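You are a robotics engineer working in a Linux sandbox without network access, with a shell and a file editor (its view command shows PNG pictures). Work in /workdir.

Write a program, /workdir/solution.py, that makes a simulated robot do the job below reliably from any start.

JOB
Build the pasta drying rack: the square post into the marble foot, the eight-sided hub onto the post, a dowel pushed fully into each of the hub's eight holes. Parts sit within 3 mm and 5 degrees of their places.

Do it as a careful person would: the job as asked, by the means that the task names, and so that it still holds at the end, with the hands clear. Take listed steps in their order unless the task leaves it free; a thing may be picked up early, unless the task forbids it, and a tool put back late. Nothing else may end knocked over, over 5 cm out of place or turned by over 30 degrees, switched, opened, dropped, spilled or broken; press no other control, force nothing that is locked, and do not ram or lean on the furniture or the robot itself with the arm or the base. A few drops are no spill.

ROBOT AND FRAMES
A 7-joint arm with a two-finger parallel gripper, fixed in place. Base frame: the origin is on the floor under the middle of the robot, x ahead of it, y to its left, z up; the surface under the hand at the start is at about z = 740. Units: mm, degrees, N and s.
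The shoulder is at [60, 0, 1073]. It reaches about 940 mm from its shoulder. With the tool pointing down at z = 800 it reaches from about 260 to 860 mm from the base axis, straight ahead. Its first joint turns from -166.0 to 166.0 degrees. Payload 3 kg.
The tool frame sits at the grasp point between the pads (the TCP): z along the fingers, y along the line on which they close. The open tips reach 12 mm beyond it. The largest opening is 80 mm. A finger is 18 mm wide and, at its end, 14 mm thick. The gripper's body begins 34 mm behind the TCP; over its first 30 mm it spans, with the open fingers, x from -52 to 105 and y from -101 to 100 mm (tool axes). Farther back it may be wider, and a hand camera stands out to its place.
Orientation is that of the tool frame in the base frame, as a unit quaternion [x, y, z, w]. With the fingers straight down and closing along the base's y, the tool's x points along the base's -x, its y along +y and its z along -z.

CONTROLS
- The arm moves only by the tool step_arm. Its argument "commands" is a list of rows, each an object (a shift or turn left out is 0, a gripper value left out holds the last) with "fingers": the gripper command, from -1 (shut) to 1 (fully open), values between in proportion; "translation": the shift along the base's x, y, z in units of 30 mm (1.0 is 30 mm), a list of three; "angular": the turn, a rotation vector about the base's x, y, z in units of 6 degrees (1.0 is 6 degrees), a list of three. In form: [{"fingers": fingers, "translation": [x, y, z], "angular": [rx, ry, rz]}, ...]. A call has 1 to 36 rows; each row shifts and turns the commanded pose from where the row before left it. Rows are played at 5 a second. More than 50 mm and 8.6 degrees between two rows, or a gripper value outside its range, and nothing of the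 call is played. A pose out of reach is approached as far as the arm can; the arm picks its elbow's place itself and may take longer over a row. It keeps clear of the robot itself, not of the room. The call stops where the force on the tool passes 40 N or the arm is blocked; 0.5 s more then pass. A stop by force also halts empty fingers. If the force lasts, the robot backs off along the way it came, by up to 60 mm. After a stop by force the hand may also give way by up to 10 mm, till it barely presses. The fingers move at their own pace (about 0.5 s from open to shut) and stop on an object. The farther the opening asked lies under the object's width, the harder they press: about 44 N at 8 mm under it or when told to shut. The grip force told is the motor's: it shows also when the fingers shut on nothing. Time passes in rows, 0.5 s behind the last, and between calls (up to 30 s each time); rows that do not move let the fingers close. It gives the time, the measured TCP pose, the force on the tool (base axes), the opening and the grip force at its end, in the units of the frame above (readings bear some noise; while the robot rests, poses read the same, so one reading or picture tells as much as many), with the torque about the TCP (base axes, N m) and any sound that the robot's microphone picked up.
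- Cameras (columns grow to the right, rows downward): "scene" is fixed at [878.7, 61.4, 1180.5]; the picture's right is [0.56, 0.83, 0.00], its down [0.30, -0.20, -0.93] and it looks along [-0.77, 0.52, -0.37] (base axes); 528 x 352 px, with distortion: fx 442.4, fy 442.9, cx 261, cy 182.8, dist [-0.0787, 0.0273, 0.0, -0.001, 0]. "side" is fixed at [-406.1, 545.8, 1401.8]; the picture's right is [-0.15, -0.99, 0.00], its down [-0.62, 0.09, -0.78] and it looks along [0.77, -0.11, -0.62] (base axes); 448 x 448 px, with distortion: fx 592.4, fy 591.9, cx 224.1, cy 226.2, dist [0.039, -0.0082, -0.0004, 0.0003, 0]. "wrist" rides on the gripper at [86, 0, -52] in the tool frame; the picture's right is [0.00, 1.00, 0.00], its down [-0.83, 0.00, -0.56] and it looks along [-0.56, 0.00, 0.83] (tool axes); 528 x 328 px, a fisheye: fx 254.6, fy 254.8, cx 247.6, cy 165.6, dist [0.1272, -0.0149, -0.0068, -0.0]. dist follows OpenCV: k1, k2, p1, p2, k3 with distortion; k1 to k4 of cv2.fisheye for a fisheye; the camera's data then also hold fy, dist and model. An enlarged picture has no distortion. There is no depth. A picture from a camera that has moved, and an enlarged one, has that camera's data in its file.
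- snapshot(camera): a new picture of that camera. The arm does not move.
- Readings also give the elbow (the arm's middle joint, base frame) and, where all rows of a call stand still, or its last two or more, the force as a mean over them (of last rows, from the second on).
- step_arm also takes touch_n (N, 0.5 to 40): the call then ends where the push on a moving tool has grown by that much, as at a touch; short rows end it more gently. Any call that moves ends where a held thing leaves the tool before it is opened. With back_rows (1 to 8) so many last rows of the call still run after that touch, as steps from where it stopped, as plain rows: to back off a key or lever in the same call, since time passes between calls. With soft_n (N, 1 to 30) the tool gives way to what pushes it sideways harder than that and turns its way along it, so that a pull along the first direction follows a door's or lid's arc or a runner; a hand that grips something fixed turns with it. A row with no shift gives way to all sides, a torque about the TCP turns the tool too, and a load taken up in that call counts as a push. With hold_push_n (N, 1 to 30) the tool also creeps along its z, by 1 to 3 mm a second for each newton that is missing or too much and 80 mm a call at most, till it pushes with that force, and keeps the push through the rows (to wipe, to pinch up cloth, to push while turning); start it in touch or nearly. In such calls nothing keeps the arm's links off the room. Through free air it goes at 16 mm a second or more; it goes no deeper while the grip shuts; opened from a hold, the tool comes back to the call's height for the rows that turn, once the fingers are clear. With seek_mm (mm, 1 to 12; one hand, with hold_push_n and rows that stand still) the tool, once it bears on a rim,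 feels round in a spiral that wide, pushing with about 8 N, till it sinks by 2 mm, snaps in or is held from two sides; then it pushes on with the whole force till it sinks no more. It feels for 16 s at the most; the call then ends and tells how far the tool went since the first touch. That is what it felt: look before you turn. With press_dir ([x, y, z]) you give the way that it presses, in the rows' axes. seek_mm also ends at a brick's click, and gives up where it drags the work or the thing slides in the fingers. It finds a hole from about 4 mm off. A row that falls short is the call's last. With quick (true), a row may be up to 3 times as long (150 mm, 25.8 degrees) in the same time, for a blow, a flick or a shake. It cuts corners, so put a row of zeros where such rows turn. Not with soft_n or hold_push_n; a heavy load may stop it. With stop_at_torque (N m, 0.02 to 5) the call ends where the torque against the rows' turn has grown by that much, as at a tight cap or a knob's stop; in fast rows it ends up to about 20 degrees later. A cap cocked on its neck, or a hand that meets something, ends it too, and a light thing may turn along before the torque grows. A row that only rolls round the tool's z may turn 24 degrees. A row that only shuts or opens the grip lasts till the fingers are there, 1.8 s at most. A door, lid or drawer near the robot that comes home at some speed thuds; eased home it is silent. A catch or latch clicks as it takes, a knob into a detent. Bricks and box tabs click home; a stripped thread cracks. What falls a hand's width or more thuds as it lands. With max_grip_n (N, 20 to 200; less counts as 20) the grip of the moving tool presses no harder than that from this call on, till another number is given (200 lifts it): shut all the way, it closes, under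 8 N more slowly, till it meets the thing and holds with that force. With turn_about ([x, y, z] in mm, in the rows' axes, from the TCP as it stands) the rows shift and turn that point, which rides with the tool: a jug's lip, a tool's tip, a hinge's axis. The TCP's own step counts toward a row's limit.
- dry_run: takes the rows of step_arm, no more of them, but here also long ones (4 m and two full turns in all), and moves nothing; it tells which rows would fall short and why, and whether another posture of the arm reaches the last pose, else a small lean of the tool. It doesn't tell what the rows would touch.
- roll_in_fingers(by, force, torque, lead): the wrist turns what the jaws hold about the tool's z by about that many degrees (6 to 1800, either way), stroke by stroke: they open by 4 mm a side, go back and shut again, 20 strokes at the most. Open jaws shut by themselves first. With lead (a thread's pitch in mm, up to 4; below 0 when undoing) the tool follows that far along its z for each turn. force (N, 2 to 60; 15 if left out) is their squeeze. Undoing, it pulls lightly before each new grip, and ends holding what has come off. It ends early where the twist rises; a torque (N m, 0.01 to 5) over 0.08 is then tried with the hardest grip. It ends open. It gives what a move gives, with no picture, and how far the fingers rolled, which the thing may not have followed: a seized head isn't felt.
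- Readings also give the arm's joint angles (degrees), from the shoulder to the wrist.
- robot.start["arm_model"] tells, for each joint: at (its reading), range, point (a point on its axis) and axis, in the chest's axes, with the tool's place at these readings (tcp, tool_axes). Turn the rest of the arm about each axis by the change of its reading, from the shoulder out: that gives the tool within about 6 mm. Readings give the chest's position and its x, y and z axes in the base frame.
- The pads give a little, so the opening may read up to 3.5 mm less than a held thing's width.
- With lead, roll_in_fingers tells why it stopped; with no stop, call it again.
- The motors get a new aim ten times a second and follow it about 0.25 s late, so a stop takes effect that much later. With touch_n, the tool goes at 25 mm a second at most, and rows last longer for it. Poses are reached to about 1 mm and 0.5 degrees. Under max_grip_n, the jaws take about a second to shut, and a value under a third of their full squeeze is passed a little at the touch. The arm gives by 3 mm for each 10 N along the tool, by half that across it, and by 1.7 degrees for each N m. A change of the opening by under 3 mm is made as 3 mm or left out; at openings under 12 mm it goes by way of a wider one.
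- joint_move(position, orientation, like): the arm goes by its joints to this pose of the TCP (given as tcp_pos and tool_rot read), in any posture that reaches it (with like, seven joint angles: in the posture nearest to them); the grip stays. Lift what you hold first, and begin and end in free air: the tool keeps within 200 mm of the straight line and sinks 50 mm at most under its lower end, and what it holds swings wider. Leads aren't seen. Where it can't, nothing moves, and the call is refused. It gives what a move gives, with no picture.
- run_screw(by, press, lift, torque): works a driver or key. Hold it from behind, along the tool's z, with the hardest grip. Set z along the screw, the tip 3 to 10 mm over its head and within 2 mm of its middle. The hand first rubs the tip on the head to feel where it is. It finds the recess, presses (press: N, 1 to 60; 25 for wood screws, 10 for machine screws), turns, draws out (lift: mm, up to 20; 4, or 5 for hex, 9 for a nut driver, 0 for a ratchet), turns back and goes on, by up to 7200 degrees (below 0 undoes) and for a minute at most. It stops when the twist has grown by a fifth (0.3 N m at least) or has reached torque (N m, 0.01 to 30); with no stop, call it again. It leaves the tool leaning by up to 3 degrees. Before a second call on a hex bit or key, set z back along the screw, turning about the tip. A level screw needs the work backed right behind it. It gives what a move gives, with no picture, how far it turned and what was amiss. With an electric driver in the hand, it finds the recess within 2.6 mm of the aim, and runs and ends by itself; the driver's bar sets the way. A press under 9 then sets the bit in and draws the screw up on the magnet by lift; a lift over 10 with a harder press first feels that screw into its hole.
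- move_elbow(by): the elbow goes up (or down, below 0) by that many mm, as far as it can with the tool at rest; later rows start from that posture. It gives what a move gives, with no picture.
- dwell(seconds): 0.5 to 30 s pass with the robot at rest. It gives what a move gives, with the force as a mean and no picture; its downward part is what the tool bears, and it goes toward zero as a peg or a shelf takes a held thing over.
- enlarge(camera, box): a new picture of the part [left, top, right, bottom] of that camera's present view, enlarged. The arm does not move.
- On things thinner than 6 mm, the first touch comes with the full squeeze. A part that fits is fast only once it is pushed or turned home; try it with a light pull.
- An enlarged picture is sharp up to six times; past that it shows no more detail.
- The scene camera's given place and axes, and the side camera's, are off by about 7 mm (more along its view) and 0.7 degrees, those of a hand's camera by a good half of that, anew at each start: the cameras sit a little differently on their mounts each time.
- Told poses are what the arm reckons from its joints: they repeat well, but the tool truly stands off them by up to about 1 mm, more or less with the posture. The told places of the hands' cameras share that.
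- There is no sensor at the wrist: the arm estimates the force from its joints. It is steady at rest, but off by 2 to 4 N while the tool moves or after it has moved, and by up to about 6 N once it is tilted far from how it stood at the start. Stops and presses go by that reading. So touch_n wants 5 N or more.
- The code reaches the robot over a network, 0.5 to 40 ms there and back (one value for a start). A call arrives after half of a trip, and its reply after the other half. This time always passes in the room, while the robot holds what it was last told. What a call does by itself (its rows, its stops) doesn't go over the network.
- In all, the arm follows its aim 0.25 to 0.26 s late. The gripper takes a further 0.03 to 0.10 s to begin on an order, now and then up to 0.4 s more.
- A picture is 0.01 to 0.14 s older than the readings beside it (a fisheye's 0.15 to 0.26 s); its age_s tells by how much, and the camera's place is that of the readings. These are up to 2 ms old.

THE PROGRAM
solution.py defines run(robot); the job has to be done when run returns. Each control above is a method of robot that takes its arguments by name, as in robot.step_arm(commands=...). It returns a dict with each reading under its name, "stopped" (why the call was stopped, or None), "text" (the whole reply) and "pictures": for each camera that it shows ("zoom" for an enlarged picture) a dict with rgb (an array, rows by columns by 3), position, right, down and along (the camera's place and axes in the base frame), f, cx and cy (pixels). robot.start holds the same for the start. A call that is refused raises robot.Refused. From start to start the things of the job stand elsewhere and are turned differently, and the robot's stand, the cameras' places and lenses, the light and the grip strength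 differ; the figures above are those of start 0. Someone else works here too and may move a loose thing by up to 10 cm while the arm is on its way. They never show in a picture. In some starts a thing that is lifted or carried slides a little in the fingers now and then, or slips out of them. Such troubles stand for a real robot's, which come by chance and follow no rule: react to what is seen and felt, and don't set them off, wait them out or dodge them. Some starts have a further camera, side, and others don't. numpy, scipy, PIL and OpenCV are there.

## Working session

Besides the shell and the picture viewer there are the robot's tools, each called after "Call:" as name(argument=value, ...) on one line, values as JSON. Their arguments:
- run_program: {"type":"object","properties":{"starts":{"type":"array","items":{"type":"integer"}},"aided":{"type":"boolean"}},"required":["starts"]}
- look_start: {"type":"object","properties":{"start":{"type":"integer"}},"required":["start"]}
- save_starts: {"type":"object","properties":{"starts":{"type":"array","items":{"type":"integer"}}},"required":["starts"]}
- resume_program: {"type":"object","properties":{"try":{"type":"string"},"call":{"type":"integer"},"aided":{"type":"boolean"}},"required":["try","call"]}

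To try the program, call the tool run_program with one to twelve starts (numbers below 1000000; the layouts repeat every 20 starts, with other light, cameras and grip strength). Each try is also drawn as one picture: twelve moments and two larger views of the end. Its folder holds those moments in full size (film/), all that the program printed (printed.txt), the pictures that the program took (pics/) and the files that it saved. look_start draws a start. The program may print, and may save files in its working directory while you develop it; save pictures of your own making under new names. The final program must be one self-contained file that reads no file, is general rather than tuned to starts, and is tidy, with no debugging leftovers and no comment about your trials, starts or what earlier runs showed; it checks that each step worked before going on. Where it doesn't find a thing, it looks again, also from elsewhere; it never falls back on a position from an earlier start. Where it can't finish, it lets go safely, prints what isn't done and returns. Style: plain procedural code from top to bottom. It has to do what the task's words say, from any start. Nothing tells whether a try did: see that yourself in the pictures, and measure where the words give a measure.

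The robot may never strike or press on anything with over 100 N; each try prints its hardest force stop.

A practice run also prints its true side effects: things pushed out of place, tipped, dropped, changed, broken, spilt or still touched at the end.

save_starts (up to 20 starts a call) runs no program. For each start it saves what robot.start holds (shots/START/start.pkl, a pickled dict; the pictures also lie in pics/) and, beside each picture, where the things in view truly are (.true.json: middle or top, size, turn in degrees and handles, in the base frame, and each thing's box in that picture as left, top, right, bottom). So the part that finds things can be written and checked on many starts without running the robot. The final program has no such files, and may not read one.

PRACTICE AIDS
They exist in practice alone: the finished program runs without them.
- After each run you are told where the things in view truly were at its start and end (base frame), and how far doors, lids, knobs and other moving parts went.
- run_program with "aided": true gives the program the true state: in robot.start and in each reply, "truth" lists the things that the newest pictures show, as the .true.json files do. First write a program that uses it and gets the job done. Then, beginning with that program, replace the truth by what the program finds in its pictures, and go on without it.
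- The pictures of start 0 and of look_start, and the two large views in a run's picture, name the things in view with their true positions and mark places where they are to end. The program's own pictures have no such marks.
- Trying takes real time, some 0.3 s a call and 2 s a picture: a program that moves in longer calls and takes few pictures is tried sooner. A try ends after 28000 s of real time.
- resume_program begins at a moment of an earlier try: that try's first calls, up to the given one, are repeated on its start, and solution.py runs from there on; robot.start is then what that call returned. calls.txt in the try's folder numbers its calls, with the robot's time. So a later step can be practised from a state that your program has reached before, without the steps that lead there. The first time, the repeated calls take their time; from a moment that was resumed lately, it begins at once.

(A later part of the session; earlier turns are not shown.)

```bash
cd /workdir && cat src/35_room.py
```

```text
# ---------------------------------------------------------------- keeping clear

def bead_ring(count, radius, z, size, first=0.0):
    return [[*(heading(first + 360 * i / count) * radius + Z * z), size] for i in range(count)]


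def bead_row(length, size, count):
    return [[0, 0, z, size] for z in np.linspace(size - length / 2, length / 2 - size, count)]


# Each part with its edges, how far a fit may shift and turn it as it lies, the share of its edges that must be
# seen, the beads (middle and radius) that stand for its body, and the fingers' opening on it and round it.
FOOT = SimpleNamespace(
    name="foot", edges=foot_edges, shift_sd=(5, 5, 3), turn_sd=(0.3, 0.3, 5), least=0.72,
    beads=np.array(bead_ring(40, 75, 24.5, 6) + bead_ring(12, 50, 14, 16) + bead_ring(4, 21, 49, 8, 45)))
STAND = SimpleNamespace(
    name="foot with the post", edges=stand_edges, shift_sd=(5, 5, 3), turn_sd=(0.3, 0.3, 5), least=0.62,
    beads=FOOT.beads)
POST = SimpleNamespace(
    name="post", edges=lying_post_edges, shift_sd=(1, 5, 5), turn_sd=(3, 0.3, 0.5), least=0.62,
    beads=np.array(bead_row(POST_LENGTH + 12, 16, 28)), length=POST_LENGTH, width=2 * POST_HALF, opening=40.0)
HUB = SimpleNamespace(
    name="hub", edges=hub_edges, shift_sd=(5, 5, 3), turn_sd=(1, 1, 4), least=0.68,
    beads=np.array(bead_ring(16, 31, 40, 13) + bead_ring(4, 18, 9, 12, 45) + bead_ring(8, 9, 74, 4)
                   + [[0, 0, 22, 26], [0, 0, 52, 14], [0, 0, 64, 14]]), width=2 * KNOB_RADIUS, opening=46.0)
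FALLEN_HUB = SimpleNamespace(
    name="fallen hub", edges=fallen_hub_edges, shift_sd=4, turn_sd=3, least=0.62, beads=HUB.beads)
DOWEL = SimpleNamespace(
    name="dowel", edges=dowel_edges, shift_sd=(3, 4, 4), turn_sd=(3, 0.5, 0.01), least=0.72,
    beads=np.array(bead_row(DOWEL_LENGTH + 4, DOWEL_RADIUS, 32)), length=DOWEL_LENGTH, width=2 * DOWEL_RADIUS,
    opening=20.0)
SPOKE = SimpleNamespace(edges=spoke_edges, length=DOWEL_LENGTH)


def beads_at(part, T):
    return np.column_stack([place(T, part.beads[:, :3]), part.beads[:, 3]])


def beads_of(things):
    return np.vstack([[[0, 0, 0, 0]]] + [beads_at(part, T) for part, T in things])


def spokes(scene):
    """The dowels in the hub."""
    return [(DOWEL, scene.hub @ T) for T in scene.filled.values()]


def obstacles(scene, but=None):
    """The beads of all known things, but for any that has the given pose."""
    things = [(FOOT, scene.foot), (POST, scene.post), (HUB, scene.hub)] + [(DOWEL, T) for T in scene.loose]
    return beads_of([(part, T) for part, T in things + spokes(scene)
                     if T is not None and (but is None or apart(T, but) > 1)])


def hand_clearance(T, opening, load, beads, table):
    """The least distance from the hand, and what it holds, to the beads and the table."""
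    boxes = np.concatenate([HAND + [[-2], [2]], finger_boxes(opening)])
    local = place(inverse(T), beads[:, :3])[:, None]
    outside = np.linalg.norm(np.maximum(np.maximum(boxes[:, 0] - local, local - boxes[:, 1]), 0), axis=2)
    gap = min((outside - beads[:, 3:]).min(), (boxes * T[2, :3]).min(1).sum(1).min() + T[2, 3] - table)
    if load:
        held = beads_at(load.part, T @ load.held)
        gap = min(gap, (np.linalg.norm(held[:, None, :3] - beads[:, :3], axis=2) - held[:, 3:] - beads[:, 3]).min())
    return gap


def arm_clearance(arm, joints, beads, table):
    """The least distance from the wrist and the forearm to the beads, or to small things on the table."""
    T, points, directions = chain(arm, joints)
    elbow, wrist, forearm, bulge = points[3], points[5], directions[4], points[5] + 82 * directions[5]
    links = [(place(T, -Z * 140), place(T, -Z * 225), 58), (place(T, -Z * WRIST_BEHIND), wrist, 62),
             (wrist, bulge, 66), (bulge, wrist - 210 * forearm, 58), (wrist - 200 * forearm, elbow, 70)]
    return min(min((distance_to_segment(beads[:, :3], a, b) - beads[:, 3]).min(), min(a[2], b[2]) - table - 30) - size
               for a, b, size in links)


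def rehearse(arm, scene, path, joints, opening, load, but=None):
    """Follows the path in thought. Gives the least clearance on it and the joint angles at its end."""
    beads, least = obstacles(scene, but), np.inf
    for T in path:
        joints = solve(arm, T, joints)
        if joints is None or abs(joints[2]) > 50:
            return -np.inf, None
        least = min(least, hand_clearance(T, opening, load, beads, scene.table),
                    arm_clearance(arm, joints, beads, scene.table) - 4)
    return least, joints


def best_posture(arm, scene, path, opening, load=None, but=None):
    """The joint angles from which the path is best followed, or None, and their merit (up to about 30)."""
    best, best_merit = None, -np.inf
    stretch = min(stretch_left(arm, T) for T in path)
    for joints in postures(arm, path[0]) if stretch > 1 else []:
        gap, last = rehearse(arm, scene, path, joints, opening, load, but)
        if gap > 0:
            room = min(joint_room(arm, joints), joint_room(arm, last), stretch)
            merit = min(room, 20) - 0.3 * abs(joints[2]) + 0.3 * min(gap, 30)
            if merit > best_merit:
                best, best_merit = joints, merit
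    return best, best_merit


def way_up(arm, scene, T, joints, opening, load, inward=None):
    """The corners of a way from the pose up into the free air, the joint angles there, and its clearance.

    Nothing is known of what stands beyond the parts, so from far out the way leads toward the robot. What the
    hand holds is first lifted steeply, clear of the things on the table, and the hub and the dowels keep away
    from the table's edge. On the way the last joint turns away from its stop.
    """
    small = load is not None and load.part is not POST
    roll = np.clip(joints[6], *(arm.range[6] + [28, -35])) - joints[6]
    drift = np.clip(distance_out(arm, T) - (620 if small else 520), 0, 200)
    drift = drift * (toward_robot(arm, T) if inward is None else inward)
    away = np.zeros(3) if scene.foot is None else level(T[:3, 3] - scene.foot[:3, 3])
    height = max(scene.table + FREE_HEIGHT - T[2, 3], 0)
    best = [], None, -np.inf
    for aside in (0, 40, 80, 120):
        for climb, share in ((100, 0 if small else 0.3),) * bool(load) + ((80, 1), (20, 1), (120, 1), (height, 0)):
            corner = shifted(T, share * drift + aside * away + Z * min(climb, height))
            corner = corner @ upright((0, 0, 0), roll * share * np.linalg.norm(drift) / 200)
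            top = shifted(T, drift + aside * away + Z * height) @ upright((0, 0, 0), roll)
            gap, last = rehearse(arm, scene, straight(T, corner, 25) + straight(corner, top, 25), joints, opening, load)
            if gap > best[2] + 2:
                best = [corner, top], last, gap
            if gap > 10:
                return best
    return best


def rise(arm, scene, inward=None):
    """Takes the hand up into the free air, feeling its way where there is little room."""
    corners, _, gap = way_up(arm, scene, arm.aim, arm.joints, arm.opening, arm.load, inward)
    for T in corners or [shifted(arm.aim, Z * max(scene.table + FREE_HEIGHT - arm.aim[2, 3], 0))]:
        if apart(T, arm.aim) > 1:
            move(arm, T, 30 if gap > 5 else 5, **({} if gap > 5 else {"touch_n": 10}))


def travel(arm, scene, T, joints, inward=None):
    """Takes the hand to the pose: straight if it is near and the way is clear, else over everything."""
    if apart(arm.aim, T) < 220 and np.linalg.norm(difference(arm.aim, T)[1]) < 75:
        gap, last = rehearse(arm, scene, straight(arm.aim, T, 25), arm.joints, arm.opening, arm.load)
        if gap > 10 and abs(last - joints).max() < 25:
            return move(arm, T)
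    corners, high_joints, gap = way_up(arm, scene, T, joints, arm.opening, arm.load, inward)
    if gap < 0:
        raise NoWay("there is no clear way")
    rise(arm, scene)
    jump(arm, corners[1], high_joints)
    if apart(corners[0], arm.aim) > 5:
        move(arm, corners[0])
    move(arm, T, 20)


def visit(arm, scene, choices):
    """Takes the hand to the first of these poses that it can reach with room to spare. Tells whether it did."""
    for T in choices:
        if apart(T, arm.aim) < 5 and np.linalg.norm(difference(arm.aim, T)[1]) < 3:
            return True
        joints, merit = best_posture(arm, scene, [T], arm.opening, arm.load)
        if merit > 15 and way_up(arm, scene, T, joints, arm.opening, arm.load)[2] > 8:
            with suppress(NoWay):
                travel(arm, scene, T, joints)
                return True
    return False
```

```bash
cd /workdir && wc -l runs/042_start121/calls.txt && awk 'NR>=150 && NR<=330' runs/042_start121/calls.txt | cut -c1-170 | head -200
```

```text
670 runs/042_start121/calls.txt
150 210.6 s enlarge
151 212.4 s step_arm
152 214.6 s step_arm
153 216.5 s joint_move
154 219.1 s step_arm
155 221.6 s step_arm
156 221.6 s enlarge
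157 226.2 s step_arm
158 226.2 s enlarge
159 227.5 s step_arm
160 228.8 s step_arm
161 230.1 s step_arm
162 232.7 s step_arm
163 234.0 s step_arm
164 235.9 s step_arm
165 237.7 s step_arm
166 240.4 s step_arm
167 245.5 s joint_move
168 248.0 s step_arm
169 248.0 s enlarge
170 250.6 s step_arm
171 253.7 s step_arm
172 253.7 s enlarge
173 253.7 s enlarge
174 255.7 s step_arm
175 257.3 s step_arm
176 258.8 s step_arm
177 260.1 s step_arm
178 261.4 s step_arm
179 262.7 s step_arm
180 264.1 s step_arm
181 265.4 s step_arm
182 266.7 s step_arm
183 268.0 s step_arm
184 269.3 s step_arm
185 270.7 s step_arm
186 272.0 s step_arm
187 273.3 s step_arm
188 274.6 s step_arm
189 276.8 s step_arm
190 278.9 s step_arm
191 280.5 s step_arm
192 283.1 s step_arm
193 284.4 s joint_move
194 286.9 s step_arm
195 289.2 s step_arm
196 289.2 s enlarge
197 293.8 s step_arm
198 293.9 s enlarge
199 295.1 s step_arm
200 296.4 s step_arm
201 297.7 s step_arm
202 300.2 s step_arm
203 301.6 s step_arm
204 303.5 s step_arm
205 305.2 s step_arm
206 308.0 s step_arm
207 311.4 s joint_move
208 313.1 s step_arm
209 314.6 s step_arm
210 314.6 s enlarge
211 317.1 s step_arm
212 320.2 s step_arm
213 320.2 s enlarge
214 320.2 s enlarge
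215 322.1 s step_arm
216 323.6 s step_arm
217 325.2 s step_arm
218 326.5 s step_arm
219 327.8 s step_arm
220 329.1 s step_arm
221 330.4 s step_arm
222 331.8 s step_arm
223 333.1 s step_arm
224 334.4 s step_arm
225 335.7 s step_arm
226 337.0 s step_arm
227 338.4 s step_arm
228 339.7 s step_arm
229 340.8 s step_arm
230 342.4 s step_arm
231 344.5 s step_arm
232 345.9 s step_arm
233 348.4 s step_arm
234 350.9 s joint_move
235 353.4 s step_arm
236 355.6 s step_arm
237 355.6 s enlarge
238 360.2 s step_arm
239 360.2 s enlarge
240 361.4 s step_arm
241 362.8 s step_arm
242 364.1 s step_arm
243 366.6 s step_arm
244 367.9 s step_arm
245 369.2 s step_arm
246 371.4 s step_arm
247 374.1 s step_arm
248 376.8 s joint_move
249 378.9 s step_arm
250 378.9 s snapshot
251 379.2 s enlarge
252 380.5 s step_arm
253 380.5 s enlarge
254 380.7 s enlarge
255 380.7 s enlarge
256 380.7 s enlarge
257 380.8 s enlarge
258 380.8 s enlarge
259 380.8 s enlarge
260 380.8 s enlarge
261 380.9 s enlarge
262 383.2 s step_arm
263 383.2 s enlarge
264 383.4 s enlarge
265 383.4 s enlarge
266 383.5 s enlarge
267 383.5 s enlarge
268 383.5 s enlarge
269 383.5 s enlarge
270 383.6 s enlarge
271 383.6 s enlarge
272 388.1 s step_arm
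273 389.6 s joint_move
274 391.8 s step_arm
275 391.8 s snapshot
276 392.3 s enlarge
277 392.3 s enlarge
278 392.4 s enlarge
279 392.5 s enlarge
280 392.6 s enlarge
281 392.7 s enlarge
282 392.8 s enlarge
283 392.9 s enlarge
284 392.9 s enlarge
285 393.0 s enlarge
286 393.1 s enlarge
287 393.2 s enlarge
288 396.8 s step_arm
289 398.5 s step_arm
290 401.2 s joint_move
291 403.8 s step_arm
292 405.9 s step_arm
293 405.9 s enlarge
294 410.5 s step_arm
295 410.5 s enlarge
296 411.7 s step_arm
297 413.0 s step_arm
298 414.4 s step_arm
299 416.9 s step_arm
300 418.2 s step_arm
301 420.1 s step_arm
302 421.9 s step_arm
303 424.6 s step_arm
304 428.0 s joint_move
305 429.6 s step_arm
306 431.3 s step_arm
307 431.3 s enlarge
308 433.8 s step_arm
309 436.9 s step_arm
310 436.9 s enlarge
311 436.9 s enlarge
312 438.9 s step_arm
313 440.2 s step_arm
314 441.7 s step_arm
315 443.0 s step_arm
316 444.6 s step_arm
317 446.1 s step_arm
318 447.6 s step_arm
319 449.1 s step_arm
320 450.6 s step_arm
321 452.2 s step_arm
322 453.7 s step_arm
323 455.2 s step_arm
324 456.7 s step_arm
325 458.2 s step_arm
326 459.8 s step_arm
327 461.1 s step_arm
328 462.8 s step_arm
329 464.9 s step_arm
330 468.3 s step_arm
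```

View /workdir/runs/042_start121/film.png

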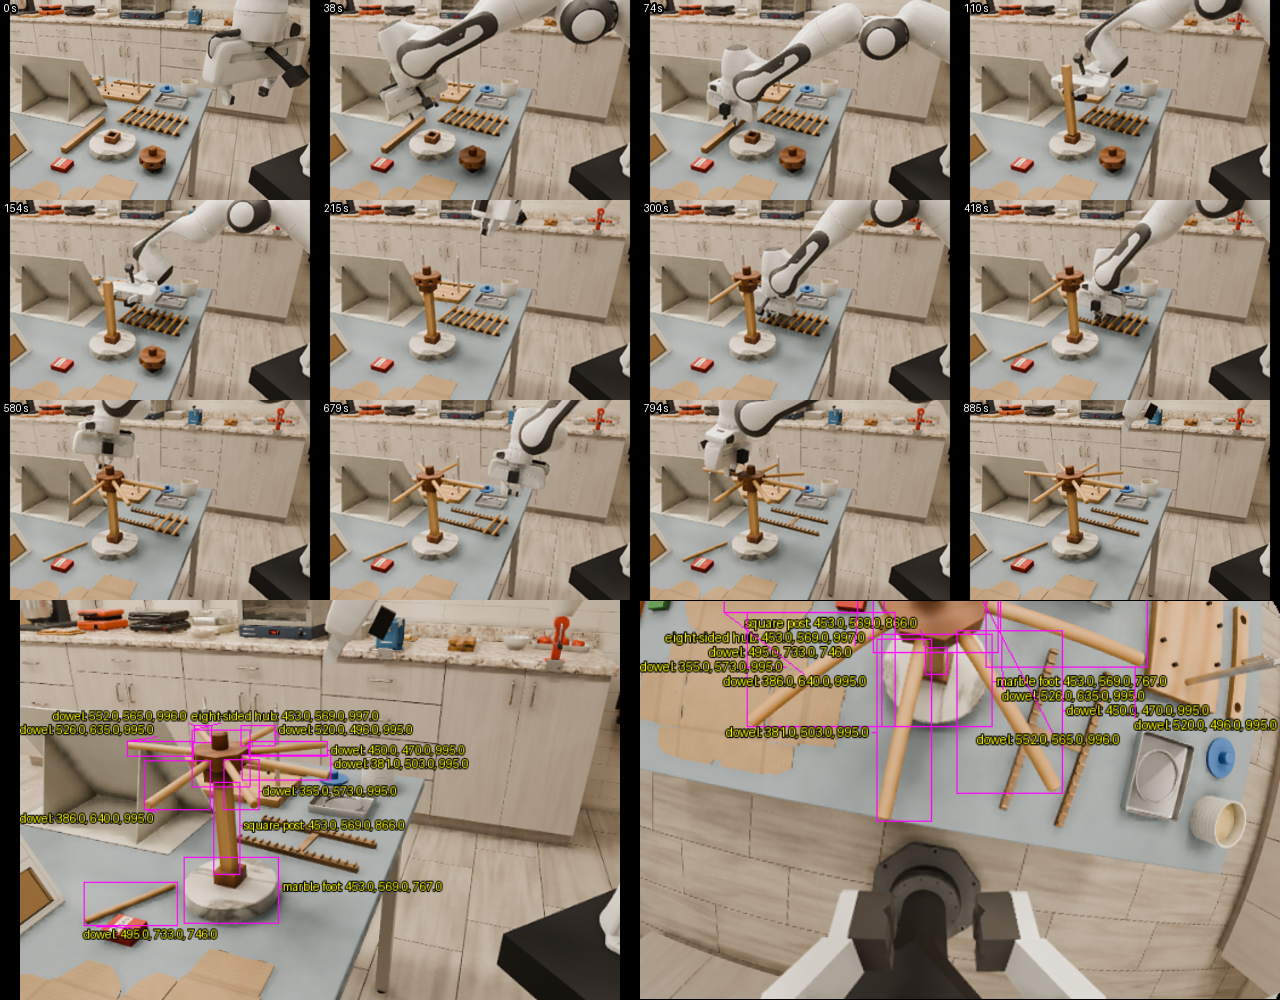

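```bash
cd /workdir && python3 -c "import ast;ast.parse(open('solution.py').read());print('parses')" && cmp solution.py runs/042_start121/solution.py && echo "same file as in the last run" && grep -nE '^(import|from) ' solution.py; echo "--- file access / truth / debugging:"; grep -nE 'open\(|pickle|truth|imwrite|imread|np\.load|np\.save|dbg|debug' solution.py; echo "--- prints:"; grep -n 'print(' solution.py; echo "--- last run:"; for d in runs/042_start*; do echo "$d: $(sort $d/printed.txt | uniq -c | tr -s ' ' | tr '\n' ';')"; done
```

```text
parses
same file as in the last run
6:from contextlib import suppress
7:from copy import copy
8:from itertools import product
9:from types import SimpleNamespace
11:import cv2
12:import numpy as np
13:from scipy.optimize import least_squares
14:from scipy.spatial.transform import Rotation
--- file access / truth / debugging:
--- prints:
1619:        print("The hub or the post stays a little high.")
2022:        print(f"Couldn't get clear: {trouble}.")
2036:            print(f"Trouble: {trouble}.")
2050:    print("Not done: " + "; ".join(undone) + "." if undone else "The rack is built.")
--- last run:
runs/042_start117:  1 The rack is built.; 2 Trouble: the dowel slipped out of the fingers.; 1 Trouble: the hand met something on its way to the dowel.;
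runs/042_start118:  1 The rack is built.;
runs/042_start119:  1 The rack is built.;
runs/042_start120:  1 The rack is built.; 1 Trouble: the dowel isn't where it was.; 1 Trouble: the fingers didn't get hold of the hub.;
runs/042_start121:  1 Not done: no dowel in 1 of the holes; what is built couldn't be checked at the end.; 6 Trouble: no dowel can be gripped so as to reach an empty hole.; 1 Trouble: the dowel slipped out of the fingers.;
runs/042_start122:  1 The rack is built.;
runs/042_start123:  1 The rack is built.;
runs/042_start124:  1 The rack is built.; 1 Trouble: the dowel slipped out of the fingers.;
runs/042_start125:  1 The rack is built.;
runs/042_start126:  1 The rack is built.; 1 Trouble: the hub slipped out of the fingers.;
runs/042_start127:  1 The rack is built.;
runs/042_start128:  1 The rack is built.;
```

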